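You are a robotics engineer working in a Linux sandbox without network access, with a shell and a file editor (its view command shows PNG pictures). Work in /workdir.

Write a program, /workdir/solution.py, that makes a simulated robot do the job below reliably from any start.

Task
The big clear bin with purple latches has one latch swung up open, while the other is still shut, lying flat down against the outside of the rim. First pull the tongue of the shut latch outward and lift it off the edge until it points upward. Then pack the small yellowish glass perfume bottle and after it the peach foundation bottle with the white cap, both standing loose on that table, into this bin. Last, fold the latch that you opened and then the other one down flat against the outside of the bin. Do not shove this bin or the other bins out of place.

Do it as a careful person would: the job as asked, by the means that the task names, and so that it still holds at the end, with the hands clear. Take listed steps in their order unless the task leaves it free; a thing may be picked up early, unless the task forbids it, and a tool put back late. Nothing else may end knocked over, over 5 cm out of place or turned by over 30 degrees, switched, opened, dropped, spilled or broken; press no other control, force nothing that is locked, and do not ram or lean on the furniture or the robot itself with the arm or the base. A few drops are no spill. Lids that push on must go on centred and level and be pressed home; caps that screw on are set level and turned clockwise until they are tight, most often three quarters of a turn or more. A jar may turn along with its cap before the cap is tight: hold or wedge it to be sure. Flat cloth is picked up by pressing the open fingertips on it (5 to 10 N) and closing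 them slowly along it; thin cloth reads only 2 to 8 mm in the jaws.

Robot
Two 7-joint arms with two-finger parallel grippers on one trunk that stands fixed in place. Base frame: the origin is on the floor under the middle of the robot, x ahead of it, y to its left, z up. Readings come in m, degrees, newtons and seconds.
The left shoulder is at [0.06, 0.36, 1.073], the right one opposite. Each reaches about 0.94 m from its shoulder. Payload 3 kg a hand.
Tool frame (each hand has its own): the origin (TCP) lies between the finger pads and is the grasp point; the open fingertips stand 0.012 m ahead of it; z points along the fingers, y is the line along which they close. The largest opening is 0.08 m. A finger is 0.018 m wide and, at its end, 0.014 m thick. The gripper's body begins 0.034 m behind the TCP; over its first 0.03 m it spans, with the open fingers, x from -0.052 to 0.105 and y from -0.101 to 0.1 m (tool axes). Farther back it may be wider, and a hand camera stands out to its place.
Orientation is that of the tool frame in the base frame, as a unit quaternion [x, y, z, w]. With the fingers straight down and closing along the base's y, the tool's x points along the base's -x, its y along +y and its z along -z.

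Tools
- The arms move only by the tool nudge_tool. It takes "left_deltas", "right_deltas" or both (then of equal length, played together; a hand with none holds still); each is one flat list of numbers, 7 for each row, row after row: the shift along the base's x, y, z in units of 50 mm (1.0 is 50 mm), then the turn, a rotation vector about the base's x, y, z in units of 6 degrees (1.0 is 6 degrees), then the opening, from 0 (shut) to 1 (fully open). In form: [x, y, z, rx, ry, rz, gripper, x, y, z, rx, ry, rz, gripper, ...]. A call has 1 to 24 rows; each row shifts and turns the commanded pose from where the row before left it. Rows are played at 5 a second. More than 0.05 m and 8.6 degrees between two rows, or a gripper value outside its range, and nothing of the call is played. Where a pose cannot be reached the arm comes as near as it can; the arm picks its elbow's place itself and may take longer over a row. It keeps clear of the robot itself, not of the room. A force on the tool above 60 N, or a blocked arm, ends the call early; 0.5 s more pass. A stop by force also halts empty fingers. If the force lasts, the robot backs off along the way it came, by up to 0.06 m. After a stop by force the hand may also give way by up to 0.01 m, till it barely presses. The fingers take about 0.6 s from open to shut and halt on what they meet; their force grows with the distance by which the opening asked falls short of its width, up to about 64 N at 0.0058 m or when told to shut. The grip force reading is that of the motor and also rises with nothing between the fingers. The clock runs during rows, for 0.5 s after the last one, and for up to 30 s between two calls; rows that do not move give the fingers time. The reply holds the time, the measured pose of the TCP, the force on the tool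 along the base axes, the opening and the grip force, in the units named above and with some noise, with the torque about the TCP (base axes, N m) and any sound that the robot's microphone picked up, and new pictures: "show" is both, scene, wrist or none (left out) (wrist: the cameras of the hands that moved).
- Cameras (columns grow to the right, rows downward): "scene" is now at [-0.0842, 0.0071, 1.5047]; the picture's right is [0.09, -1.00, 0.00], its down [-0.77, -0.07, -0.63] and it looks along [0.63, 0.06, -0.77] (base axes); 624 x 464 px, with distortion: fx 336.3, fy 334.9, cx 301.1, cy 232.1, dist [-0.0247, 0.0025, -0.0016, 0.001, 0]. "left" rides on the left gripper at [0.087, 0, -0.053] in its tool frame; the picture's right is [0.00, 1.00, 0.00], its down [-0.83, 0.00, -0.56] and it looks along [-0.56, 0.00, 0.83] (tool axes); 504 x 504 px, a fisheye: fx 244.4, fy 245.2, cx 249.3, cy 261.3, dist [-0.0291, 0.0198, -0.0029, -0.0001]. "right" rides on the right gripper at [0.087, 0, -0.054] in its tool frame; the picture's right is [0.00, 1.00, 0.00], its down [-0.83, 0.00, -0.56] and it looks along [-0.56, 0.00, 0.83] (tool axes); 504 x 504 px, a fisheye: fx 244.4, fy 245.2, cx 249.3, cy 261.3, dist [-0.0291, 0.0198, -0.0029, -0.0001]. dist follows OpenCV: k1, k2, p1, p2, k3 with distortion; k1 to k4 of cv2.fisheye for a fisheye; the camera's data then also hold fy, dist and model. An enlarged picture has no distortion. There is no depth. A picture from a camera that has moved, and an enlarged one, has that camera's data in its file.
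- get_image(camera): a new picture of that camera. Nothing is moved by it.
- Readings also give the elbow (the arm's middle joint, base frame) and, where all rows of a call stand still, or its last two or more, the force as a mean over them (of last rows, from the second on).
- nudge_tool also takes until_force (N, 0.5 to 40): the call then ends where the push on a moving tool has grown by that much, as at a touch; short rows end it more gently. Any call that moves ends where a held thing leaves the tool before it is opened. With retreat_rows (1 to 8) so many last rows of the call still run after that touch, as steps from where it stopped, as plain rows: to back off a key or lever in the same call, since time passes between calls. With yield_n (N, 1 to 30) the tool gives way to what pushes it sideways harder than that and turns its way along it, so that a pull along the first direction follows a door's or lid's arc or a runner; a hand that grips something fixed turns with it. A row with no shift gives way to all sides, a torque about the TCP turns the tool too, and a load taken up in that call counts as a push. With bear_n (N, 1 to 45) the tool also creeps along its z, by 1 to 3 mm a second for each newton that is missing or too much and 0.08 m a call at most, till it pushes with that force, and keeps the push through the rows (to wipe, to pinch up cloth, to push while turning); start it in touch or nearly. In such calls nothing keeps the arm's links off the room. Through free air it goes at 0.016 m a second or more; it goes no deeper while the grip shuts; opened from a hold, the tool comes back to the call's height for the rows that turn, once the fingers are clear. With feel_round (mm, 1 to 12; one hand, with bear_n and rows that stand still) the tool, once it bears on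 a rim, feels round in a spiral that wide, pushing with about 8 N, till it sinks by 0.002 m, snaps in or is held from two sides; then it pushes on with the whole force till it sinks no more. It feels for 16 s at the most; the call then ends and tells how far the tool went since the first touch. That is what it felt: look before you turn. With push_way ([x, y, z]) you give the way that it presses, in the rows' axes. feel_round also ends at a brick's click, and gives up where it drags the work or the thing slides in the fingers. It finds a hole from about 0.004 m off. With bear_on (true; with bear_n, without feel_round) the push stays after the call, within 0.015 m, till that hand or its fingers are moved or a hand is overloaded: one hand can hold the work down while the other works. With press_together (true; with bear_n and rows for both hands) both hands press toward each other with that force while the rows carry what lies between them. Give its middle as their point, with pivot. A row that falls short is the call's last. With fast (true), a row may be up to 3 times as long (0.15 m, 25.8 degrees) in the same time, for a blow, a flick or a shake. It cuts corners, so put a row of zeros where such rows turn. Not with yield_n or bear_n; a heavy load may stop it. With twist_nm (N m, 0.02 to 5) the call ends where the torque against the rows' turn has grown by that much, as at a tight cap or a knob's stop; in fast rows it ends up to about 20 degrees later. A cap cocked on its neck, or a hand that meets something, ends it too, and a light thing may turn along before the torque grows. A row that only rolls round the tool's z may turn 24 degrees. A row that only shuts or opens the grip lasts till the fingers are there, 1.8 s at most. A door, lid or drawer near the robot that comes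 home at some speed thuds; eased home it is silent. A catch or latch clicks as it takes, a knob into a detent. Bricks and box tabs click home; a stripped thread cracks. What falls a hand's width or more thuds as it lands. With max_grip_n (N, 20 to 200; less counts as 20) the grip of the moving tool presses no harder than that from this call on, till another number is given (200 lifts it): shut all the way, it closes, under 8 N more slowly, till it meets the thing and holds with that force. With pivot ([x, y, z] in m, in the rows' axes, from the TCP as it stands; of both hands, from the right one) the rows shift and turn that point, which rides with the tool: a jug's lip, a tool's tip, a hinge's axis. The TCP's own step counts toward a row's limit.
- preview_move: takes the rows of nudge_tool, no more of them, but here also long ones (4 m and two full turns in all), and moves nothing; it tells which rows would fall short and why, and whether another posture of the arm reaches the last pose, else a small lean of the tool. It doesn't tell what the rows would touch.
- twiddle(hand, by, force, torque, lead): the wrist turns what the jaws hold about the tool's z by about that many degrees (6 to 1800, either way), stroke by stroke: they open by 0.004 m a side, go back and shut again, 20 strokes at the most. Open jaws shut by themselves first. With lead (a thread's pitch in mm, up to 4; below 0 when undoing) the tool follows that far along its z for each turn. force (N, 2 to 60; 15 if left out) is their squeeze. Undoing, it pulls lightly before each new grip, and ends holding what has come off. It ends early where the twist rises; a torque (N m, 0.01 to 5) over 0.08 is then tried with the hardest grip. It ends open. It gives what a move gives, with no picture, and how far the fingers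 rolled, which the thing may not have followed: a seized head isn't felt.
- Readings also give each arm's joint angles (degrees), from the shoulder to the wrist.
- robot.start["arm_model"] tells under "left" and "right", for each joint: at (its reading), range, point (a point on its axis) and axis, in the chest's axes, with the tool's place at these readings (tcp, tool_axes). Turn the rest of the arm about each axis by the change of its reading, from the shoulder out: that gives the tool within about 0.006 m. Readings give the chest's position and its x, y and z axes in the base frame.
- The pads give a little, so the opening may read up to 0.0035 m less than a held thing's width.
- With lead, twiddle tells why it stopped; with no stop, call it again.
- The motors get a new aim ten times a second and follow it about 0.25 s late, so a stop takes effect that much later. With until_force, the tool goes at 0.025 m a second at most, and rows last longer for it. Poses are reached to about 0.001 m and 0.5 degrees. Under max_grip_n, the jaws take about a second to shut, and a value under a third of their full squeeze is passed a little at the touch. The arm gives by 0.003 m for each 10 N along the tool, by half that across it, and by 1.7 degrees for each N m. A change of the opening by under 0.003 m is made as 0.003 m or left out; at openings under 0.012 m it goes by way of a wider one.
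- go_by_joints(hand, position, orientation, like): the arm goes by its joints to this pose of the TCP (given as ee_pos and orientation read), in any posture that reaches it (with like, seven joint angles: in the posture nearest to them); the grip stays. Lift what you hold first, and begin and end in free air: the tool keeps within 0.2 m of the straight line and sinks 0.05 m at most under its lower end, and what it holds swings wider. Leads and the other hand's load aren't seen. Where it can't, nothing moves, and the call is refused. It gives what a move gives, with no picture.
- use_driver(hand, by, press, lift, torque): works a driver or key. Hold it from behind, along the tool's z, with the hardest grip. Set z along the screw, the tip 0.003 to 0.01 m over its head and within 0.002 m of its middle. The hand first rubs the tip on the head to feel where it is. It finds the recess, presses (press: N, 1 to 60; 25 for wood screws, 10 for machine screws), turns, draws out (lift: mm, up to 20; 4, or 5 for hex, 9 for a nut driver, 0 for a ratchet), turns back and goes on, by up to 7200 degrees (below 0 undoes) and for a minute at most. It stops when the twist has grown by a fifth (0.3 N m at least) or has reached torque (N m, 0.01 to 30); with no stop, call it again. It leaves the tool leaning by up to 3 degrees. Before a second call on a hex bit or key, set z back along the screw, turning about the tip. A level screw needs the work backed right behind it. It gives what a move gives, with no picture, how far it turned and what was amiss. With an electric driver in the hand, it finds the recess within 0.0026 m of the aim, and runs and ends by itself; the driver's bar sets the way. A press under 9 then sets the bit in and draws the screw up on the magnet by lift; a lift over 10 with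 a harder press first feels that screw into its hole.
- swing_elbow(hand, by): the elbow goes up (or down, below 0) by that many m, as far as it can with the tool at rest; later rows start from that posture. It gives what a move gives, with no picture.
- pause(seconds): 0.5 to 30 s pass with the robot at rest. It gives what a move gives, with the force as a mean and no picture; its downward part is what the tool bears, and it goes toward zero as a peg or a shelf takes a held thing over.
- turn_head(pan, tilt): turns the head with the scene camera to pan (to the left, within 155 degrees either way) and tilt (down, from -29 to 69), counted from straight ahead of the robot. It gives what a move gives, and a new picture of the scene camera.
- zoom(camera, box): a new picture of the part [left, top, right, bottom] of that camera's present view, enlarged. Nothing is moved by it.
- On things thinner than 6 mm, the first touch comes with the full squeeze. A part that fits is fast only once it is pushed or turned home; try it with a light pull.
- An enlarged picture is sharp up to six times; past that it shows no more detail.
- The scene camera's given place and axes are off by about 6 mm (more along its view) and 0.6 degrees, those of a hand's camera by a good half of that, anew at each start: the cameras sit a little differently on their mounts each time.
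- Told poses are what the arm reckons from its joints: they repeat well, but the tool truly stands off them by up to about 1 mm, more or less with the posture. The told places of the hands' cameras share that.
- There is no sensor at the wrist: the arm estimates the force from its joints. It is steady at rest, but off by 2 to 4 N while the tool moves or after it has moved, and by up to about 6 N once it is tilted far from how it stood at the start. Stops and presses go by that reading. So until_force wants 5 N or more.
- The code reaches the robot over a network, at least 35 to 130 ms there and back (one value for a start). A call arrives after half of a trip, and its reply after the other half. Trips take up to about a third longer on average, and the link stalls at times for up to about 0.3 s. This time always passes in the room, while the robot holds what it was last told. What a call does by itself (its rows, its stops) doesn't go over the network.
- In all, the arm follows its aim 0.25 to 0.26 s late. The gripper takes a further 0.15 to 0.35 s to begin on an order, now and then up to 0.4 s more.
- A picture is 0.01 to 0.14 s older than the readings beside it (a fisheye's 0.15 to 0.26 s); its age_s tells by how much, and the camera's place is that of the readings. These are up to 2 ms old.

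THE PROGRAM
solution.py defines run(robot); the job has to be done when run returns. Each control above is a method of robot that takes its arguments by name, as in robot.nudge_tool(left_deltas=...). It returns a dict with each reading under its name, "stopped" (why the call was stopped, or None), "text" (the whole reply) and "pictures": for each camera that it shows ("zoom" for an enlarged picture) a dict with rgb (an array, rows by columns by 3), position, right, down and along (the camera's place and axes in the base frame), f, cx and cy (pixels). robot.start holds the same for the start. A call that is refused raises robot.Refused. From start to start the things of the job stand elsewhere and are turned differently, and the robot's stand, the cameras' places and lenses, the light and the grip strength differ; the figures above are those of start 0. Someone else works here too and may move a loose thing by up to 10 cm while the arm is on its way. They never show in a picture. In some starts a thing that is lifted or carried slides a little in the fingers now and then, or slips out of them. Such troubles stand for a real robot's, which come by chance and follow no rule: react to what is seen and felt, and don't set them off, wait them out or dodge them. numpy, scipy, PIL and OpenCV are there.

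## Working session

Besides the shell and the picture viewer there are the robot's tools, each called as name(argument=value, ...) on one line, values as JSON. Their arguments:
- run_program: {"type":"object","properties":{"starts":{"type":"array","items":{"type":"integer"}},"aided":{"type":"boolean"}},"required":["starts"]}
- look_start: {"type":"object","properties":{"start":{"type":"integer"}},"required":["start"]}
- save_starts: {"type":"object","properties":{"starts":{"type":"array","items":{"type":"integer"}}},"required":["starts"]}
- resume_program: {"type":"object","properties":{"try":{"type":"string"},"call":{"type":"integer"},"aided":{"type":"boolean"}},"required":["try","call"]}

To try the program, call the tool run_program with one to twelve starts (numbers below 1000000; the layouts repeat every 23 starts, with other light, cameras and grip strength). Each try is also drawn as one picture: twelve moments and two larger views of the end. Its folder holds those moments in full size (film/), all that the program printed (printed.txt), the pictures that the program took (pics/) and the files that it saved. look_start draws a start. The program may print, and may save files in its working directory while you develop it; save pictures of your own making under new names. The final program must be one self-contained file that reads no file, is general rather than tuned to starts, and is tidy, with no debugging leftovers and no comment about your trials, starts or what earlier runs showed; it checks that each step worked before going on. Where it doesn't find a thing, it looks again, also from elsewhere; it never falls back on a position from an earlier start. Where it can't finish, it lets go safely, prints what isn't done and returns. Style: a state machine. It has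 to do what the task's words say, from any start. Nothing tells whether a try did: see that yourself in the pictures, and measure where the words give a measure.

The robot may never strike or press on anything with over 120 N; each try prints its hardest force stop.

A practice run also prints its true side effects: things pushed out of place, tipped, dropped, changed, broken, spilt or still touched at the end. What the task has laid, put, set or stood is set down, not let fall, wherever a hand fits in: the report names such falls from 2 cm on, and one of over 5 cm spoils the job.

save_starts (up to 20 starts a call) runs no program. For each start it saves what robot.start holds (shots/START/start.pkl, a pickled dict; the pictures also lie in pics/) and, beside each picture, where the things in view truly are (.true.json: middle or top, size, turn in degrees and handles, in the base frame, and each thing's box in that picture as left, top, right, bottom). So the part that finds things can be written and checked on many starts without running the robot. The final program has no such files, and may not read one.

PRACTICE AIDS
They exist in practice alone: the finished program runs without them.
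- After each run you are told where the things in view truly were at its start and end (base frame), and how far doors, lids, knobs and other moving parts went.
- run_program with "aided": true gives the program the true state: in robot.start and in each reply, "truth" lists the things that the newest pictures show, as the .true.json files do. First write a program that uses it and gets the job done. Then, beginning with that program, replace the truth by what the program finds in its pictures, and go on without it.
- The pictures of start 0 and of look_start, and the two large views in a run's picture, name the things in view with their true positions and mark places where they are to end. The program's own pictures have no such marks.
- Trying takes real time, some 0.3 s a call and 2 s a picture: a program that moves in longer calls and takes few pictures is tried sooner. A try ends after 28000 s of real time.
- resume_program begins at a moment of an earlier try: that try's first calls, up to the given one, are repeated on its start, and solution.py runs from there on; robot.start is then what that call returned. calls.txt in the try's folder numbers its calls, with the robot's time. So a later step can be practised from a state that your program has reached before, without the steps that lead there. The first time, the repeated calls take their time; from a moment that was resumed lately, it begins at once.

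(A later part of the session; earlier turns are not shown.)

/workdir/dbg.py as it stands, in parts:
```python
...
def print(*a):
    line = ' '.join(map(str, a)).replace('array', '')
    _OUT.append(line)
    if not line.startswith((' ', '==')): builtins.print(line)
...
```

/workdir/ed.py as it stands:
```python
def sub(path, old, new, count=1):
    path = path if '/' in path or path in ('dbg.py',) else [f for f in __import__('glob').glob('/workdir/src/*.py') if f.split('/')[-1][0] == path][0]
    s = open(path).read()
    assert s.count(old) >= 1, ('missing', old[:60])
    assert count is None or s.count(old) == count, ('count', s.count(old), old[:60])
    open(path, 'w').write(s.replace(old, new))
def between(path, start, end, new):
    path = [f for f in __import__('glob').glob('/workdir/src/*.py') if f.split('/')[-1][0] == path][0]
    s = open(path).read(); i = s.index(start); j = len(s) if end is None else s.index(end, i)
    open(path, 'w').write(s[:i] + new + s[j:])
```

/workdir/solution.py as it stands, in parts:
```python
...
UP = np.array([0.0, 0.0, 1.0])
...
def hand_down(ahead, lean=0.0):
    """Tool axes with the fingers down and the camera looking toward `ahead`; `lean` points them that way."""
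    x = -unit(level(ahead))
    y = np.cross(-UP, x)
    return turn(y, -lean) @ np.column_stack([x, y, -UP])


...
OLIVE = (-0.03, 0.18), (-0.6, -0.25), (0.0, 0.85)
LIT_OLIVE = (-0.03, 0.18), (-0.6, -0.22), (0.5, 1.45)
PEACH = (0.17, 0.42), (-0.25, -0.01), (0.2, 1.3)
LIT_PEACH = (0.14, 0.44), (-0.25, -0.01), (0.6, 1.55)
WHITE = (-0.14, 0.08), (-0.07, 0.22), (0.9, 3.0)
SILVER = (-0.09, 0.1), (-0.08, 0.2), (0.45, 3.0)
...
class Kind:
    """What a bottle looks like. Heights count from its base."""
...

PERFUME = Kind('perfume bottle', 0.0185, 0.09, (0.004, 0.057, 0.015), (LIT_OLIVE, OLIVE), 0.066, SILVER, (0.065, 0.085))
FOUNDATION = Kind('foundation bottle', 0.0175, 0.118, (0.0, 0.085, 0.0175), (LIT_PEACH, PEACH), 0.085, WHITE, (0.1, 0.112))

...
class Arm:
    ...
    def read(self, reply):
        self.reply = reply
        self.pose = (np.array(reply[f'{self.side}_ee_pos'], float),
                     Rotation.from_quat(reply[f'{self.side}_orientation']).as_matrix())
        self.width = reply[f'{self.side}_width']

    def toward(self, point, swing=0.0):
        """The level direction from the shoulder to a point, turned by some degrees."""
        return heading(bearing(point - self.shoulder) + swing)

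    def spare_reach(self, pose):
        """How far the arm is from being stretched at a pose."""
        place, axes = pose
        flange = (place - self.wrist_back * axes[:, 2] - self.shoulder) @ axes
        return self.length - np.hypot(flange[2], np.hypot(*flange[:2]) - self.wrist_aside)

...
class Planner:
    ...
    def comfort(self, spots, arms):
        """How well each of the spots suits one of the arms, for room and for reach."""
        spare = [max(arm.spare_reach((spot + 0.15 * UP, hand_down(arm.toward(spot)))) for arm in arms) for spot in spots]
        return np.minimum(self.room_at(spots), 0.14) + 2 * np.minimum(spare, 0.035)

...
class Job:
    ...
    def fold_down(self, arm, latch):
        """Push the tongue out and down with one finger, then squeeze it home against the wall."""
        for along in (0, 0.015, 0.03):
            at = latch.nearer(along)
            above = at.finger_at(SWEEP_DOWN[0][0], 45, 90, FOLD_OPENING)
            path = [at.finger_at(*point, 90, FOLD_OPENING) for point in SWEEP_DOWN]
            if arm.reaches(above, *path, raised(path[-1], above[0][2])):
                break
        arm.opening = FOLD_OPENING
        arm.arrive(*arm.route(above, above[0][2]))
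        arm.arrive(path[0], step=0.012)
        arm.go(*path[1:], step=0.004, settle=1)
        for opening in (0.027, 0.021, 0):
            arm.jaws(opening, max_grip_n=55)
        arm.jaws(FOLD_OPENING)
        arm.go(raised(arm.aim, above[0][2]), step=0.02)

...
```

run_program(starts=[4605,4601,4603,4604,4606,4609,4610,4611,4613,4614,4615,4616], aided=true)

```text
start 4605: the program ran to its end; ended at 199 s after 164 calls; force stops 0; side effects: none; picture: runs/039_start4605/film.png
truly, at the start (base frame, m): purple bin latch middle [0.726, 0.125, 0.91], turned to 0.0 degrees (shut 0.0, open 180.0); slim perfume bottle middle [0.792, -0.26, 0.786], turned -115.0 degrees; brow kit bin middle [0.71, 0.313, 0.831], turned 5.0 degrees; peach foundation bottle middle [0.833, -0.167, 0.8], turned 17.0 degrees; purple bin latch middle [0.694, 0.5, 0.927], turned to 180.0 degrees (shut 0.0, open 180.0); cream brow kit middle [0.664, 0.374, 0.787], turned 112.0 degrees; mascara bag middle [0.664, 0.225, 0.799], turned 92.0 degrees; mascara bag middle [0.649, 0.391, 0.763], turned 96.0 degrees; cream brow kit middle [0.736, 0.369, 0.787], turned 116.0 degrees; navy brow kit middle [0.749, 0.221, 0.823], turned 113.0 degrees
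truly, at the end (base frame, m): purple bin latch middle [0.724, 0.127, 0.91], turned to 0.0 degrees (shut 0.0, open 180.0); slim perfume bottle middle [0.792, -0.26, 0.786], turned -115.0 degrees; brow kit bin middle [0.709, 0.314, 0.831], turned 4.0 degrees; peach foundation bottle middle [0.833, -0.167, 0.8], turned 17.0 degrees; purple bin latch middle [0.694, 0.502, 0.91], turned to 0.0 degrees (shut 0.0, open 180.0)
truly, parts that move: purple bin latch turns from 0 (shut) to 180 (open) degrees: 0 at the start, 0 to 0 on the way, 0 at the end; purple bin latch turns from 0 (shut) to 180 (open) degrees: 180 at the start, 180 to 180 on the way, 180 at the end; purple bin latch turns from 0 (shut) to 180 (open) degrees: 0 at the start, 0 to 0.2 on the way, 0.2 at the end; purple bin latch turns from 0 (shut) to 180 (open) degrees: 20 at the start, 0 to 180 on the way, 0 at the end; purple bin latch turns from 0 (shut) to 180 (open) degrees: 180 at the start, -0 to 180 on the way, -0 at the end; purple bin latch turns from 0 (shut) to 180 (open) degrees: 10.3 at the start, 0 to 10.3 on the way, 0 at the end; purple bin latch turns from 0 (shut) to 180 (open) degrees: 180 at the start, 10.9 to 180 on the way, 10.9 at the end; purple bin latch turns from 0 (shut) to 180 (open) degrees: -0 at the start, -0 to -0 on the way, -0 at the end
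Done.

start 4601: the program ran to its end; ended at 208 s after 164 calls; force stops 1, the hardest at 60 N; side effects: none; picture: runs/039_start4601/film.png
truly, at the start (base frame, m): purple bin latch middle [0.72, 0.071, 0.918], turned to 0.0 degrees (shut 0.0, open 180.0); slim perfume bottle middle [0.638, 0.015, 0.794], turned -141.0 degrees; brow kit bin middle [0.707, 0.259, 0.839], turned 4.0 degrees; peach foundation bottle middle [0.599, -0.31, 0.808], turned 139.0 degrees; purple bin latch middle [0.693, 0.446, 0.934], turned to 180.0 degrees (shut 0.0, open 180.0); navy brow kit middle [0.745, 0.167, 0.831], turned 112.0 degrees; mascara bag middle [0.66, 0.172, 0.807], turned 91.0 degrees; cream brow kit middle [0.662, 0.32, 0.795], turned 112.0 degrees; mascara bag middle [0.766, 0.178, 0.807], turned 94.0 degrees; mascara bag middle [0.647, 0.338, 0.771], turned 95.0 degrees; cream brow kit middle [0.733, 0.315, 0.795], turned 115.0 degrees; mascara bag middle [0.659, 0.173, 0.771], turned 94.0 degrees; white brow kit middle [0.939, -0.081, 0.815], turned 101.0 degrees
truly, at the end (base frame, m): purple bin latch middle [0.72, 0.071, 0.918], turned to 0.0 degrees (shut 0.0, open 180.0); slim perfume bottle middle [0.638, 0.015, 0.794], turned -141.0 degrees; brow kit bin middle [0.706, 0.259, 0.839], turned 4.0 degrees; peach foundation bottle middle [0.599, -0.31, 0.808], turned 139.0 degrees; purple bin latch middle [0.693, 0.446, 0.918], turned to 0.0 degrees (shut 0.0, open 180.0); wand concealer bag middle [0.108, 0.786, 0.919], turned 15.0 degrees; wand concealer bag middle [0.104, 0.783, 0.883], turned 106.0 degrees; wand concealer bag middle [0.17, 0.792, 0.845], turned 14.0 degrees
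truly, parts that move: purple bin latch turns from 0 (shut) to 180 (open) degrees: 0 at the start, 0 to 180 on the way, 0 at the end; purple bin latch turns from 0 (shut) to 180 (open) degrees: 180 at the start, -0 to 180 on the way, 0 at the end
Done.

start 4603: the program ran to its end; ended at 211 s after 164 calls; force stops 0; side effects: none; picture: runs/039_start4603/film.png
truly, at the start (base frame, m): purple bin latch middle [0.719, 0.103, 0.901], turned to 0.0 degrees (shut 0.0, open 180.0); slim perfume bottle middle [0.655, -0.178, 0.778], turned -2.0 degrees; brow kit bin middle [0.719, 0.291, 0.823], turned 0.0 degrees; peach foundation bottle middle [0.648, -0.33, 0.792], turned -46.0 degrees; purple bin latch middle [0.72, 0.479, 0.918], turned to 180.0 degrees (shut 0.0, open 180.0)
truly, at the end (base frame, m): purple bin latch middle [0.721, 0.107, 0.901], turned to 0.0 degrees (shut 0.0, open 180.0); slim perfume bottle middle [0.655, -0.178, 0.778], turned -2.0 degrees; brow kit bin middle [0.721, 0.295, 0.823], turned 0.0 degrees; peach foundation bottle middle [0.648, -0.33, 0.792], turned -46.0 degrees; purple bin latch middle [0.721, 0.483, 0.901], turned to 0.0 degrees (shut 0.0, open 180.0)
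truly, parts that move: purple bin latch turns from 0 (shut) to 180 (open) degrees: 0 at the start, 0 to 0 on the way, 0 at the end; purple bin latch turns from 0 (shut) to 180 (open) degrees: 180 at the start, 180 to 180 on the way, 180 at the end; purple bin latch turns from 0 (shut) to 180 (open) degrees: 0 at the start, 0 to 0 on the way, 0 at the end; purple bin latch turns from 0 (shut) to 180 (open) degrees: 180 at the start, 180 to 180 on the way, 180 at the end; purple bin latch turns from 0 (shut) to 180 (open) degrees: 0.2 at the start, 0.2 to 0.2 on the way, 0.2 at the end; purple bin latch turns from 0 (shut) to 180 (open) degrees: 180 at the start, 180 to 180 on the way, 180 at the end; purple bin latch turns from 0 (shut) to 180 (open) degrees: 25.1 at the start, 25.1 to 25.1 on the way, 25.1 at the end; purple bin latch turns from 0 (shut) to 180 (open) degrees: 180 at the start, 180 to 180 on the way, 180 at the end
Done.

start 4604: the program ran to its end; ended at 204 s after 164 calls; force stops 0; side effects: none; picture: runs/039_start4604/film.png
truly, at the start (base frame, m): purple bin latch middle [0.706, 0.111, 0.9], turned to 0.0 degrees (shut 0.0, open 180.0); slim perfume bottle middle [0.725, -0.099, 0.777], turned -75.0 degrees; brow kit bin middle [0.685, 0.298, 0.822], turned 6.0 degrees; peach foundation bottle middle [0.775, -0.224, 0.791], turned 75.0 degrees; purple bin latch middle [0.665, 0.485, 0.917], turned to 180.0 degrees (shut 0.0, open 180.0); cream brow kit middle [0.638, 0.358, 0.778], turned 114.0 degrees
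truly, at the end (base frame, m): purple bin latch middle [0.706, 0.112, 0.9], turned to 0.0 degrees (shut 0.0, open 180.0); slim perfume bottle middle [0.725, -0.099, 0.777], turned -75.0 degrees; brow kit bin middle [0.685, 0.299, 0.822], turned 6.0 degrees; peach foundation bottle middle [0.775, -0.224, 0.791], turned 75.0 degrees; purple bin latch middle [0.664, 0.486, 0.9], turned to 0.0 degrees (shut 0.0, open 180.0); wand concealer bag middle [0.028, 0.755, 0.901], turned 20.0 degrees
truly, parts that move: purple bin latch turns from 0 (shut) to 180 (open) degrees: 0 at the start, 0 to 0 on the way, 0 at the end; purple bin latch turns from 0 (shut) to 180 (open) degrees: 180 at the start, 180 to 180 on the way, 180 at the end; purple bin latch turns from 0 (shut) to 180 (open) degrees: 0.1 at the start, 0.1 to 0.1 on the way, 0.1 at the end; purple bin latch turns from 0 (shut) to 180 (open) degrees: 35.2 at the start, 13 to 180 on the way, 13 at the end; purple bin latch turns from 0 (shut) to 180 (open) degrees: 180 at the start, 180 to 180 on the way, 180 at the end; purple bin latch turns from 0 (shut) to 180 (open) degrees: 11.2 at the start, 11.2 to 11.2 on the way, 11.2 at the end; purple bin latch turns from 0 (shut) to 180 (open) degrees: 180 at the start, 180 to 180 on the way, 180 at the end; purple bin latch turns from 0 (shut) to 180 (open) degrees: -0 at the start, -0 to -0 on the way, 0 at the end
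Done.

start 4606: the program ran to its end; ended at 199 s after 165 calls; force stops 1, the hardest at 60 N; side effects: none; picture: runs/039_start4606/film.png
truly, at the start (base frame, m): purple bin latch middle [0.702, 0.042, 0.902], turned to 0.0 degrees (shut 0.0, open 180.0); slim perfume bottle middle [0.564, -0.287, 0.778], turned -63.0 degrees; brow kit bin middle [0.711, 0.23, 0.823], turned -3.0 degrees; peach foundation bottle middle [0.545, -0.097, 0.792], turned -14.0 degrees; purple bin latch middle [0.72, 0.418, 0.919], turned to 180.0 degrees (shut 0.0, open 180.0); cream brow kit middle [0.674, 0.296, 0.779], turned 105.0 degrees; mascara bag middle [0.66, 0.315, 0.755], turned 88.0 degrees; mascara bag middle [0.654, 0.149, 0.791], turned 84.0 degrees; cream brow kit middle [0.744, 0.283, 0.779], turned 109.0 degrees; navy brow kit middle [0.738, 0.134, 0.815], turned 105.0 degrees; mascara bag middle [0.653, 0.15, 0.755], turned 87.0 degrees; mascara bag middle [0.77, 0.311, 0.755], turned 88.0 degrees; mascara bag middle [0.761, 0.143, 0.791], turned 88.0 degrees
truly, at the end (base frame, m): purple bin latch middle [0.702, 0.04, 0.902], turned to 0.0 degrees (shut 0.0, open 180.0); slim perfume bottle middle [0.564, -0.287, 0.778], turned -63.0 degrees; brow kit bin middle [0.711, 0.228, 0.823], turned -3.0 degrees; peach foundation bottle middle [0.545, -0.097, 0.792], turned -14.0 degrees; purple bin latch middle [0.719, 0.416, 0.902], turned to 0.0 degrees (shut 0.0, open 180.0); wand concealer bag middle [0.195, 0.786, 0.829], turned 10.0 degrees
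truly, parts that move: purple bin latch turns from 0 (shut) to 180 (open) degrees: 0 at the start, 0 to 0.3 on the way, 0.3 at the end; purple bin latch turns from 0 (shut) to 180 (open) degrees: 180 at the start, 180 to 180 on the way, 180 at the end; purple bin latch turns from 0 (shut) to 180 (open) degrees: 22.4 at the start, 12.5 to 180 on the way, 12.5 at the end; purple bin latch turns from 0 (shut) to 180 (open) degrees: 180 at the start, 180 to 180 on the way, 180 at the end; purple bin latch turns from 0 (shut) to 180 (open) degrees: 10.9 at the start, 10.9 to 10.9 on the way, 10.9 at the end; purple bin latch turns from 0 (shut) to 180 (open) degrees: 180 at the start, 180 to 180 on the way, 180 at the end; purple bin latch turns from 0 (shut) to 180 (open) degrees: -0 at the start, -0 to -0 on the way, 0 at the end; purple bin latch turns from 0 (shut) to 180 (open) degrees: 179.8 at the start, 11.3 to 179.8 on the way, 11.3 at the end
Done.

start 4609: the program ran to its end; ended at 200 s after 164 calls; force stops 0; side effects: none; picture: runs/039_start4609/film.png
truly, at the start (base frame, m): purple bin latch middle [0.681, 0.113, 0.918], turned to 0.0 degrees (shut 0.0, open 180.0); slim perfume bottle middle [0.733, -0.344, 0.795], turned 109.0 degrees; brow kit bin middle [0.694, 0.3, 0.84], turned -4.0 degrees; peach foundation bottle middle [0.669, -0.121, 0.809], turned -54.0 degrees; purple bin latch middle [0.708, 0.488, 0.935], turned to 180.0 degrees (shut 0.0, open 180.0)
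truly, at the end (base frame, m): purple bin latch middle [0.681, 0.114, 0.918], turned to 0.0 degrees (shut 0.0, open 180.0); slim perfume bottle middle [0.733, -0.344, 0.795], turned 109.0 degrees; brow kit bin middle [0.694, 0.302, 0.84], turned -4.0 degrees; peach foundation bottle middle [0.669, -0.121, 0.809], turned -54.0 degrees; purple bin latch middle [0.707, 0.489, 0.918], turned to 0.0 degrees (shut 0.0, open 180.0)
truly, parts that move: purple bin latch turns from 0 (shut) to 180 (open) degrees: 0 at the start, 0 to 0.3 on the way, 0.3 at the end; purple bin latch turns from 0 (shut) to 180 (open) degrees: 180 at the start, 180 to 180 on the way, 180 at the end; purple bin latch turns from 0 (shut) to 180 (open) degrees: 24.9 at the start, 15.6 to 180 on the way, 15.6 at the end; purple bin latch turns from 0 (shut) to 180 (open) degrees: 180 at the start, 180 to 180 on the way, 180 at the end; purple bin latch turns from 0 (shut) to 180 (open) degrees: 9.5 at the start, -0 to 9.5 on the way, 0 at the end; purple bin latch turns from 0 (shut) to 180 (open) degrees: 180 at the start, 20.6 to 180 on the way, 20.6 at the end; purple bin latch turns from 0 (shut) to 180 (open) degrees: 12 at the start, 12 to 12 on the way, 12 at the end; purple bin latch turns from 0 (shut) to 180 (open) degrees: 0 at the start, 0 to 0 on the way, 0 at the end
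Done.

start 4610: the program ran to its end; ended at 246 s after 186 calls; force stops 0; side effects: none; picture: runs/039_start4610/film.png
truly, at the start (base frame, m): purple bin latch middle [0.642, 0.02, 0.899], turned to 0.0 degrees (shut 0.0, open 180.0); slim perfume bottle middle [0.709, -0.191, 0.775], turned -105.0 degrees; brow kit bin middle [0.636, 0.208, 0.82], turned 2.0 degrees; peach foundation bottle middle [0.587, -0.37, 0.789], turned -44.0 degrees; purple bin latch middle [0.63, 0.396, 0.916], turned to 180.0 degrees (shut 0.0, open 180.0)
truly, at the end (base frame, m): purple bin latch middle [0.643, 0.022, 0.899], turned to 0.0 degrees (shut 0.0, open 180.0); slim perfume bottle middle [0.709, -0.191, 0.775], turned -105.0 degrees; brow kit bin middle [0.636, 0.21, 0.82], turned 2.0 degrees; peach foundation bottle middle [0.587, -0.37, 0.789], turned -44.0 degrees; purple bin latch middle [0.63, 0.398, 0.899], turned to 0.0 degrees (shut 0.0, open 180.0)
truly, parts that move: purple bin latch turns from 0 (shut) to 180 (open) degrees: 0 at the start, 0 to 0.2 on the way, 0.2 at the end; purple bin latch turns from 0 (shut) to 180 (open) degrees: 180 at the start, 180 to 180 on the way, 180 at the end; purple bin latch turns from 0 (shut) to 180 (open) degrees: 0 at the start, 0 to 0 on the way, 0 at the end; purple bin latch turns from 0 (shut) to 180 (open) degrees: 24.9 at the start, 0 to 121.2 on the way, 0 at the end; purple bin latch turns from 0 (shut) to 180 (open) degrees: 180 at the start, 7.1 to 180 on the way, 7.1 at the end; purple bin latch turns from 0 (shut) to 180 (open) degrees: 180 at the start, 13.1 to 180 on the way, 13.1 at the end; purple bin latch turns from 0 (shut) to 180 (open) degrees: 11 at the start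, 11 to 11 on the way, 11 at the end; purple bin latch turns from 0 (shut) to 180 (open) degrees: 180 at the start, 11.4 to 180 on the way, 11.4 at the end
Done.

start 4611: the program ran to its end; ended at 201 s after 165 calls; force stops 0; side effects: none; picture: runs/039_start4611/film.png
truly, at the start (base frame, m): purple bin latch middle [0.712, 0.031, 0.91], turned to 0.0 degrees (shut 0.0, open 180.0); slim perfume bottle middle [0.631, -0.377, 0.786], turned -175.0 degrees; brow kit bin middle [0.725, 0.218, 0.831], turned -4.0 degrees; peach foundation bottle middle [0.764, -0.116, 0.8], turned -82.0 degrees; purple bin latch middle [0.737, 0.406, 0.927], turned to 180.0 degrees (shut 0.0, open 180.0); cream brow kit middle [0.689, 0.285, 0.787], turned 104.0 degrees; mascara bag middle [0.676, 0.304, 0.763], turned 87.0 degrees; mascara bag middle [0.666, 0.138, 0.799], turned 83.0 degrees
truly, at the end (base frame, m): purple bin latch middle [0.713, 0.03, 0.91], turned to 0.0 degrees (shut 0.0, open 180.0); slim perfume bottle middle [0.631, -0.377, 0.786], turned -175.0 degrees; brow kit bin middle [0.725, 0.217, 0.831], turned -4.0 degrees; peach foundation bottle middle [0.764, -0.116, 0.8], turned -82.0 degrees; purple bin latch middle [0.737, 0.405, 0.91], turned to 0.0 degrees (shut 0.0, open 180.0)
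truly, parts that move: purple bin latch turns from 0 (shut) to 180 (open) degrees: 0 at the start, 0 to 0 on the way, 0 at the end; purple bin latch turns from 0 (shut) to 180 (open) degrees: 180 at the start, 180 to 180 on the way, 180 at the end; purple bin latch turns from 0 (shut) to 180 (open) degrees: 0.2 at the start, 0.2 to 0.2 on the way, 0.2 at the end; purple bin latch turns from 0 (shut) to 180 (open) degrees: 26.7 at the start, 11.1 to 180 on the way, 11.1 at the end; purple bin latch turns from 0 (shut) to 180 (open) degrees: 180 at the start, 180 to 180 on the way, 180 at the end; purple bin latch turns from 0 (shut) to 180 (open) degrees: 180 at the start, 180 to 180 on the way, 180 at the end; purple bin latch turns from 0 (shut) to 180 (open) degrees: -0 at the start, -0 to -0 on the way, 0 at the end; purple bin latch turns from 0 (shut) to 180 (open) degrees: 179.5 at the start, 18.2 to 179.5 on the way, 18.2 at the end
Done.

start 4613: the program ran to its end; ended at 202 s after 164 calls; force stops 0; side effects: none; picture: runs/039_start4613/film.png
truly, at the start (base frame, m): purple bin latch middle [0.691, 0.099, 0.916], turned to 0.0 degrees (shut 0.0, open 180.0); slim perfume bottle middle [0.718, 0.002, 0.793], turned 134.0 degrees; brow kit bin middle [0.674, 0.286, 0.838], turned 5.0 degrees; peach foundation bottle middle [0.547, -0.059, 0.807], turned 6.0 degrees; purple bin latch middle [0.657, 0.474, 0.933], turned to 180.0 degrees (shut 0.0, open 180.0)
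truly, at the end (base frame, m): purple bin latch middle [0.691, 0.103, 0.916], turned to 0.0 degrees (shut 0.0, open 180.0); slim perfume bottle middle [0.718, 0.002, 0.793], turned 134.0 degrees; brow kit bin middle [0.674, 0.29, 0.838], turned 5.0 degrees; peach foundation bottle middle [0.547, -0.059, 0.807], turned 6.0 degrees; purple bin latch middle [0.656, 0.478, 0.916], turned to 0.0 degrees (shut 0.0, open 180.0); wand concealer bag middle [0.414, 0.733, 0.849], turned 4.0 degrees
truly, parts that move: purple bin latch turns from 0 (shut) to 180 (open) degrees: 0 at the start, 0 to 0 on the way, 0 at the end; purple bin latch turns from 0 (shut) to 180 (open) degrees: 180 at the start, 180 to 180 on the way, 180 at the end; purple bin latch turns from 0 (shut) to 180 (open) degrees: 0 at the start, 0 to 0 on the way, 0 at the end; purple bin latch turns from 0 (shut) to 180 (open) degrees: 180 at the start, 180 to 180 on the way, 180 at the end; purple bin latch turns from 0 (shut) to 180 (open) degrees: 0.5 at the start, 0.5 to 0.5 on the way, 0.5 at the end; purple bin latch turns from 0 (shut) to 180 (open) degrees: 180 at the start, 180 to 180 on the way, 180 at the end; purple bin latch turns from 0 (shut) to 180 (open) degrees: 26.9 at the start, 11.4 to 26.9 on the way, 11.4 at the end; purple bin latch turns from 0 (shut) to 180 (open) degrees: 180 at the start, -0 to 180 on the way, -0 at the end
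Done.

start 4614: the program ran to its end; ended at 205 s after 164 calls; force stops 0; side effects: none; picture: runs/039_start4614/film.png
truly, at the start (base frame, m): purple bin latch middle [0.706, 0.068, 0.906], turned to 0.0 degrees (shut 0.0, open 180.0); slim perfume bottle middle [0.672, -0.474, 0.782], turned 1.0 degrees; brow kit bin middle [0.704, 0.256, 0.827], turned 1.0 degrees; peach foundation bottle middle [0.71, -0.231, 0.796], turned 167.0 degrees; purple bin latch middle [0.702, 0.444, 0.923], turned to 180.0 degrees (shut 0.0, open 180.0)
truly, at the end (base frame, m): purple bin latch middle [0.707, 0.068, 0.906], turned to 0.0 degrees (shut 0.0, open 180.0); slim perfume bottle middle [0.672, -0.474, 0.782], turned 1.0 degrees; brow kit bin middle [0.704, 0.256, 0.827], turned 1.0 degrees; peach foundation bottle middle [0.71, -0.231, 0.796], turned 167.0 degrees; purple bin latch middle [0.702, 0.444, 0.906], turned to 0.0 degrees (shut 0.0, open 180.0)
truly, parts that move: purple bin latch turns from 0 (shut) to 180 (open) degrees: 0 at the start, 0 to 0 on the way, 0 at the end; purple bin latch turns from 0 (shut) to 180 (open) degrees: 180 at the start, -0 to 180 on the way, 0 at the end; purple bin latch turns from 0 (shut) to 180 (open) degrees: 0 at the start, 0 to 0.2 on the way, 0 at the end; purple bin latch turns from 0 (shut) to 180 (open) degrees: 18.7 at the start, 0 to 180 on the way, 0 at the end; purple bin latch turns from 0 (shut) to 180 (open) degrees: 180 at the start, 180 to 180 on the way, 180 at the end
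Done.

start 4615: the program ran to its end; ended at 203 s after 164 calls; force stops 0; side effects: none; picture: runs/039_start4615/film.png
truly, at the start (base frame, m): purple bin latch middle [0.654, 0.014, 0.911], turned to 0.0 degrees (shut 0.0, open 180.0); slim perfume bottle middle [0.564, -0.407, 0.787], turned -80.0 degrees; brow kit bin middle [0.67, 0.201, 0.832], turned -5.0 degrees; peach foundation bottle middle [0.765, -0.323, 0.801], turned -171.0 degrees; purple bin latch middle [0.685, 0.388, 0.928], turned to 180.0 degrees (shut 0.0, open 180.0); cream brow kit middle [0.635, 0.269, 0.788], turned 103.0 degrees; wand concealer bag middle [0.588, 0.695, 0.9], turned -27.0 degrees; mascara bag middle [0.622, 0.288, 0.764], turned 86.0 degrees; cream brow kit middle [0.704, 0.253, 0.788], turned 107.0 degrees
truly, at the end (base frame, m): purple bin latch middle [0.654, 0.014, 0.911], turned to 0.0 degrees (shut 0.0, open 180.0); slim perfume bottle middle [0.564, -0.407, 0.787], turned -80.0 degrees; brow kit bin middle [0.67, 0.201, 0.832], turned -5.0 degrees; peach foundation bottle middle [0.765, -0.323, 0.801], turned -171.0 degrees; purple bin latch middle [0.685, 0.388, 0.911], turned to 0.0 degrees (shut 0.0, open 180.0); wand concealer bag middle [0.17, 0.757, 0.912], turned 10.0 degrees; wand concealer bag middle [0.165, 0.755, 0.876], turned 101.0 degrees; wand concealer bag middle [0.232, 0.758, 0.839], turned 9.0 degrees; wand concealer bag middle [0.151, 0.778, 0.84], turned 174.0 degrees
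truly, parts that move: purple bin latch turns from 0 (shut) to 180 (open) degrees: 0 at the start, 0 to 180 on the way, 0 at the end; purple bin latch turns from 0 (shut) to 180 (open) degrees: 180 at the start, -0 to 180 on the way, 0 at the end; purple bin latch turns from 0 (shut) to 180 (open) degrees: 180 at the start, 9.5 to 180 on the way, 9.5 at the end
Done.

start 4616: the program ran to its end; ended at 195 s after 164 calls; force stops 0; side effects: none; picture: runs/039_start4616/film.png
truly, at the start (base frame, m): purple bin latch middle [0.693, 0.134, 0.909], turned to 0.0 degrees (shut 0.0, open 180.0); slim perfume bottle middle [0.61, -0.303, 0.786], turned 156.0 degrees; brow kit bin middle [0.682, 0.322, 0.831], turned 3.0 degrees; peach foundation bottle middle [0.562, -0.211, 0.8], turned 1.0 degrees; purple bin latch middle [0.671, 0.509, 0.926], turned to 180.0 degrees (shut 0.0, open 180.0)
truly, at the end (base frame, m): purple bin latch middle [0.693, 0.134, 0.909], turned to 0.0 degrees (shut 0.0, open 180.0); slim perfume bottle middle [0.61, -0.303, 0.786], turned 156.0 degrees; brow kit bin middle [0.682, 0.321, 0.831], turned 3.0 degrees; peach foundation bottle middle [0.562, -0.211, 0.8], turned 1.0 degrees; purple bin latch middle [0.671, 0.509, 0.909], turned to 0.0 degrees (shut 0.0, open 180.0)
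truly, parts that move: purple bin latch turns from 0 (shut) to 180 (open) degrees: 0 at the start, 0 to 180 on the way, 0 at the end; purple bin latch turns from 0 (shut) to 180 (open) degrees: 180 at the start, -0 to 180 on the way, 0 at the end; purple bin latch turns from 0 (shut) to 180 (open) degrees: 10.8 at the start, 10.8 to 10.8 on the way, 10.8 at the end; purple bin latch turns from 0 (shut) to 180 (open) degrees: 180 at the start, 180 to 180 on the way, 180 at the end; purple bin latch turns from 0 (shut) to 180 (open) degrees: -0 at the start, -0 to -0 on the way, 0 at the end; purple bin latch turns from 0 (shut) to 180 (open) degrees: 180 at the start, 12.5 to 180 on the way, 12.5 at the end
Done.
```

```bash
cd /workdir && cat > lbrief.py <<'EOF'
import sys,re,glob
for f in sorted(sum((glob.glob(f'runs/{a}*/trace.txt') for a in sys.argv[1:]),[])):
    out=[]
    for l in open(f):
        l=l.rstrip()
        if l.startswith('==') and l.split()[1] in ('find_bin','pull_tongue','lift_tongue','fold_latch','press_home'): out.append(l.split()[1].split('_')[0].upper())
        elif l.startswith('   latch'): out.append(re.search(r'\] (-?[\d.]+) \[',l)[1])
        elif re.search(r' w 1\d\.\d .* g \d\d',l): out.append('g'+re.search(r' g (\d+)',l)[1])
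    print(f.split('/')[1][9:],' '.join(out))
EOF
python3 lbrief.py 039
```

```text
4601 FIND 181.5 1.3 PULL -0.3 16.5 LIFT 181.8 FOLD 181.2 g29 0.5 FOLD 180.9 g29 -0.2
4603 FIND 180.2 0.7 PULL -0.1 23.0 LIFT 181.8 FOLD 180.4 g22 0.1 FOLD 180.3 g22 0.0
4604 FIND 180.4 0.5 PULL -0.8 35.7 LIFT 181.0 FOLD 180.5 g59 -0.7 FOLD 179.7 g59 -0.3
4605 FIND 181.1 0.4 PULL -0.6 11.8 LIFT 181.0 FOLD 180.0 g22 -1.2 FOLD 180.1 g22 0.4
4606 FIND 180.6 0.1 PULL 0.3 23.1 LIFT 181.1 FOLD 180.3 g60 -0.0 FOLD 179.2 g60 -0.9
4609 FIND 179.9 1.2 PULL 0.4 24.8 LIFT 181.5 FOLD 180.0 g24 -1.0 FOLD 180.5 g27 -0.5
4610 FIND 180.7 1.2 PULL 1.1 25.0 LIFT 181.1 FOLD 180.8 g21 -0.0 FOLD 179.8 g21 12.5 PRESS -0.6
4611 FIND 180.0 0.9 PULL 0.7 27.3 LIFT 180.4 FOLD 180.3 g59 -0.2 FOLD 179.5 g59 -0.7
4613 FIND 180.4 0.9 PULL -0.6 10.4 LIFT 180.5 FOLD 180.4 g38 0.2 FOLD 180.3 g38 0.3
4614 FIND 180.8 1.5 PULL 0.9 19.1 LIFT 181.3 FOLD 181.1 g37 -0.1 FOLD 180.4 g37 -0.3
4615 FIND 180.7 1.4 PULL 1.2 26.4 LIFT 180.9 FOLD 180.4 g36 -0.4 FOLD 180.3 g36 -0.8
4616 FIND 180.1 0.8 PULL -0.7 18.6 LIFT 180.3 FOLD 180.3 g46 -0.9 FOLD 180.0 g47 -0.1
```

```bash
cd /workdir && grep -h -B2 -A2 "False" runs/039_start4601/trace.txt runs/039_start4606/trace.txt | cut -c1-300; cat runs/039_start4601/trace.txt | cut -c1-170; grep press runs/038_start4612/trace.txt | cut -c1-320
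```

```text
    left True [0.694 0.439 0.911] to [0.694 0.439 0.911] lean 0 w 26.8 [-0.6 -0.2  1. ] tq 0.36 g 1 None 
    left True [0.694 0.442 0.911] to [0.694 0.439 0.911] lean 0 w 21.6 [-0.6  2.4  0.6] tq 0.37 g 2 None 
    left False [0.694 0.44  0.91 ] to [0.694 0.439 0.911] lean 0 w 16.4 [-0.9  0.4  0.6] tq 0.29 g 29 stopped in row 1 (left hand): the force on the tool passed its limit at 60 N (the readings are from after the stop); the commanded 
   latch 3 [0.693 0.446 0.926] -0.2 [(([-0.3,  0.3,  0. ]), 0.0)]
Done.
--
    left True [0.706 0.05  0.894] to [0.705 0.051 0.895] lean 0 w 26.6 [-0.9 -0.1 -0.7] tq 0.14 g 0 None 
    left True [0.706 0.049 0.894] to [0.705 0.051 0.895] lean 0 w 20.9 [-0.5 -2.3 -1.4] tq 0.09 g 2 None 
    left False [0.705 0.049 0.893] to [0.705 0.051 0.895] lean 1 w 16.1 [-0.5 -2.9 -1.4] tq 0.32 g 60 stopped in row 1 (left hand): the force on the tool passed its limit at 60 N (the readings are from after the stop); the commanded 
   latch 3 [0.703 0.042 0.91 ] -0.0 [(([ 0.3, -0.5, -0.4]), 0.0)]
== fold_latch t=158
== find_bin t=0
   latch 6 [0.693 0.446 0.926] 181.5 [(([ 0.2,  0.4, -0.2]), 180.0)]
   latch 6 [0.721 0.071 0.925] 1.3 [(([ 1.3, -0.2, -0.8]), 0.0)]
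== pull_tongue t=51
   latch 3 [0.722 0.071 0.925] -0.3 [(([ 1.5, -0.2, -1.4]), 0.0)]
    right True [0.719 0.115 0.914] to [0.72  0.115 0.914] lean 26 w 80.1 [-1.5 -2.8  0.9] tq 0.56 g 0 None 
   latch 3 [0.722 0.071 0.923] 16.5 [(([ 2.1, -0.1, -2.8]), 18.2)]
== lift_tongue t=94
   latch 3 [0.721 0.071 0.925] 181.8 [(([ 1. , -0.3, -1.1]), 180.0)]
== fold_latch t=120
   latch 3 [0.721 0.071 0.925] 181.2 [(([ 1. ,  0.1, -1.2]), 180.0)]
    left True [0.72  0.078 0.911] to [0.721 0.078 0.911] lean 0 w 26.5 [-0.9 -1.5  0.9] tq 0.20 g 0 None 
    left True [0.72  0.077 0.911] to [0.721 0.078 0.911] lean 0 w 22.1 [ 0.3 -3.5 -0.4] tq 0.15 g 1 None 
    left True [0.72  0.078 0.911] to [0.721 0.078 0.911] lean 0 w 16.4 [-0.5 -0.8  0.4] tq 0.50 g 29 None 
   latch 3 [0.721 0.071 0.926] 0.5 [(([ 0.5, -0.2, -0.3]), 0.0)]
== fold_latch t=165
   latch 3 [0.694 0.446 0.925] 180.9 [(([ 0.8, -0.4, -1.2]), 180.0)]
    left True [0.694 0.439 0.911] to [0.694 0.439 0.911] lean 0 w 26.8 [-0.6 -0.2  1. ] tq 0.36 g 1 None 
    left True [0.694 0.442 0.911] to [0.694 0.439 0.911] lean 0 w 21.6 [-0.6  2.4  0.6] tq 0.37 g 2 None 
    left False [0.694 0.44  0.91 ] to [0.694 0.439 0.911] lean 0 w 16.4 [-0.9  0.4  0.6] tq 0.29 g 29 stopped in row 1 (left hand): the force on the tool passed its limit
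   latch 3 [0.693 0.446 0.926] -0.2 [(([-0.3,  0.3,  0. ]), 0.0)]
Done.
== press_home t=162
    press [(([0.714, 0.345, 0.938]), ([-2. , 33.5, -3.3]), 0.0801), (([0.739, 0.04 , 0.925]), ([  0.8, -36.1,   0.5]), 0.0801)] [(-0.0, [0.765, 0.006, 0.924]), (180.0, [0.78, 0.382, 0.924])] None 
    press [(([0.716, 0.359, 0.939]), ([-1.3, -3.2,  0.5]), 0.0801), (([0.73 , 0.025, 0.927]), ([ 0.1, -1.4,  1. ]), 0.0801)] [(0.0, [0.757, 0.005, 0.924]), (180.0, [0.781, 0.38, 0.924])] None 
== press_home t=246
    press [(([0.748, 0.349, 0.925]), ([ 0.6, -0.6,  2.1]), 0.0797), (([0.699, 0.045, 0.939]), ([ 0.8, -0.4,  0.6]), 0.0801)] [(0.0, [0.758, 0.004, 0.924]), (-0.0, [0.781, 0.379, 0.924])] stopped in row 17 (right hand): the forc 
    press [(([0.75 , 0.383, 0.925]), ([ 0.7, -1.2,  0.1]), 0.0797), (([0.697, 0.011, 0.939]), ([0.9, 0.3, 0.6]), 0.0801)] [(0.0, [0.758, 0.004, 0.924]), (0.0, [0.781, 0.379, 0.924])] None 
```

```bash
cd /workdir && python3 - <<'EOF'
from ed import *
sub('j', "for opening in (0.027, 0.021, 0):", "for opening in (0.027, 0.021, 0.015, 0):")
EOF
rm -rf src_v5; cp -r src src_v5; cat src/*.py > solution.py; cat > lint.py <<'EOF'
import ast,re,collections
src=open('solution.py').read(); t=ast.parse(src)
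loads=collections.Counter(); 
for n in ast.walk(t):
    if isinstance(n,ast.Name) and isinstance(n.ctx,ast.Load): loads[n.id]+=1
    if isinstance(n,ast.Attribute) and isinstance(n.ctx,ast.Load): loads[n.attr]+=1
for n in ast.walk(t):
    names=[]
    if isinstance(n,(ast.FunctionDef,ast.ClassDef)): names=[n.name]
    if isinstance(n,(ast.Import,ast.ImportFrom)): names=[a.asname or a.name for a in n.names]
    if isinstance(n,ast.Name) and isinstance(n.ctx,ast.Store): names=[n.id]
    if isinstance(n,ast.Attribute) and isinstance(n.ctx,ast.Store): names=[n.attr]
    for x in names:
        if not loads[x] and not x.startswith('_') and not loads[x.upper()]: print('unused',x,n.lineno)
    if isinstance(n,ast.FunctionDef):
        L={m.id for m in ast.walk(n) if isinstance(m,ast.Name) and isinstance(m.ctx,ast.Load)}
        for x in [a.arg for a in n.args.args]+[m.id for m in ast.walk(n) if isinstance(m,ast.Name) and isinstance(m.ctx,ast.Store)]:
            if x not in L and x not in('self','_'): print('unused local',n.name,x)
for i,l in enumerate(src.split('\n'),1):
    if len(l)>120 or l!=l.rstrip(): print('long',i,len(l))
print(len(src.split('\n')),'lines')
EOF
python3 lint.py
```

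```text
long 388 123
long 977 121
1629 lines
```

```bash
cd /workdir && python3 - <<'EOF'
from ed import *
sub('d', """PERFUME = Kind('perfume bottle', 0.0185, 0.09, (0.004, 0.057, 0.015), (LIT_OLIVE, OLIVE), 0.066, SILVER, (0.065, 0.085))
FOUNDATION = Kind('foundation bottle', 0.0175, 0.118, (0.0, 0.085, 0.0175), (LIT_PEACH, PEACH), 0.085, WHITE, (0.1, 0.112))""",
"""PERFUME = Kind('perfume bottle', radius=0.0185, height=0.09, band=(0.004, 0.057, 0.015),
               colours=(LIT_OLIVE, OLIVE), cap_from=0.066, cap_colour=SILVER, grips=(0.065, 0.085))
FOUNDATION = Kind('foundation bottle', radius=0.0175, height=0.118, band=(0.0, 0.085, 0.0175),
                  colours=(LIT_PEACH, PEACH), cap_from=0.085, cap_colour=WHITE, grips=(0.1, 0.112))""")
sub('h', "        spare = [max(arm.spare_reach((spot + 0.15 * UP, hand_down(arm.toward(spot)))) for arm in arms) for spot in spots]",
"        spare = [max(arm.spare_reach((spot + 0.15 * UP, hand_down(arm.toward(spot)))) for arm in arms)\n                 for spot in spots]")
EOF
cat src/*.py dbg.py > solution.py
```

```text
(no output)
```

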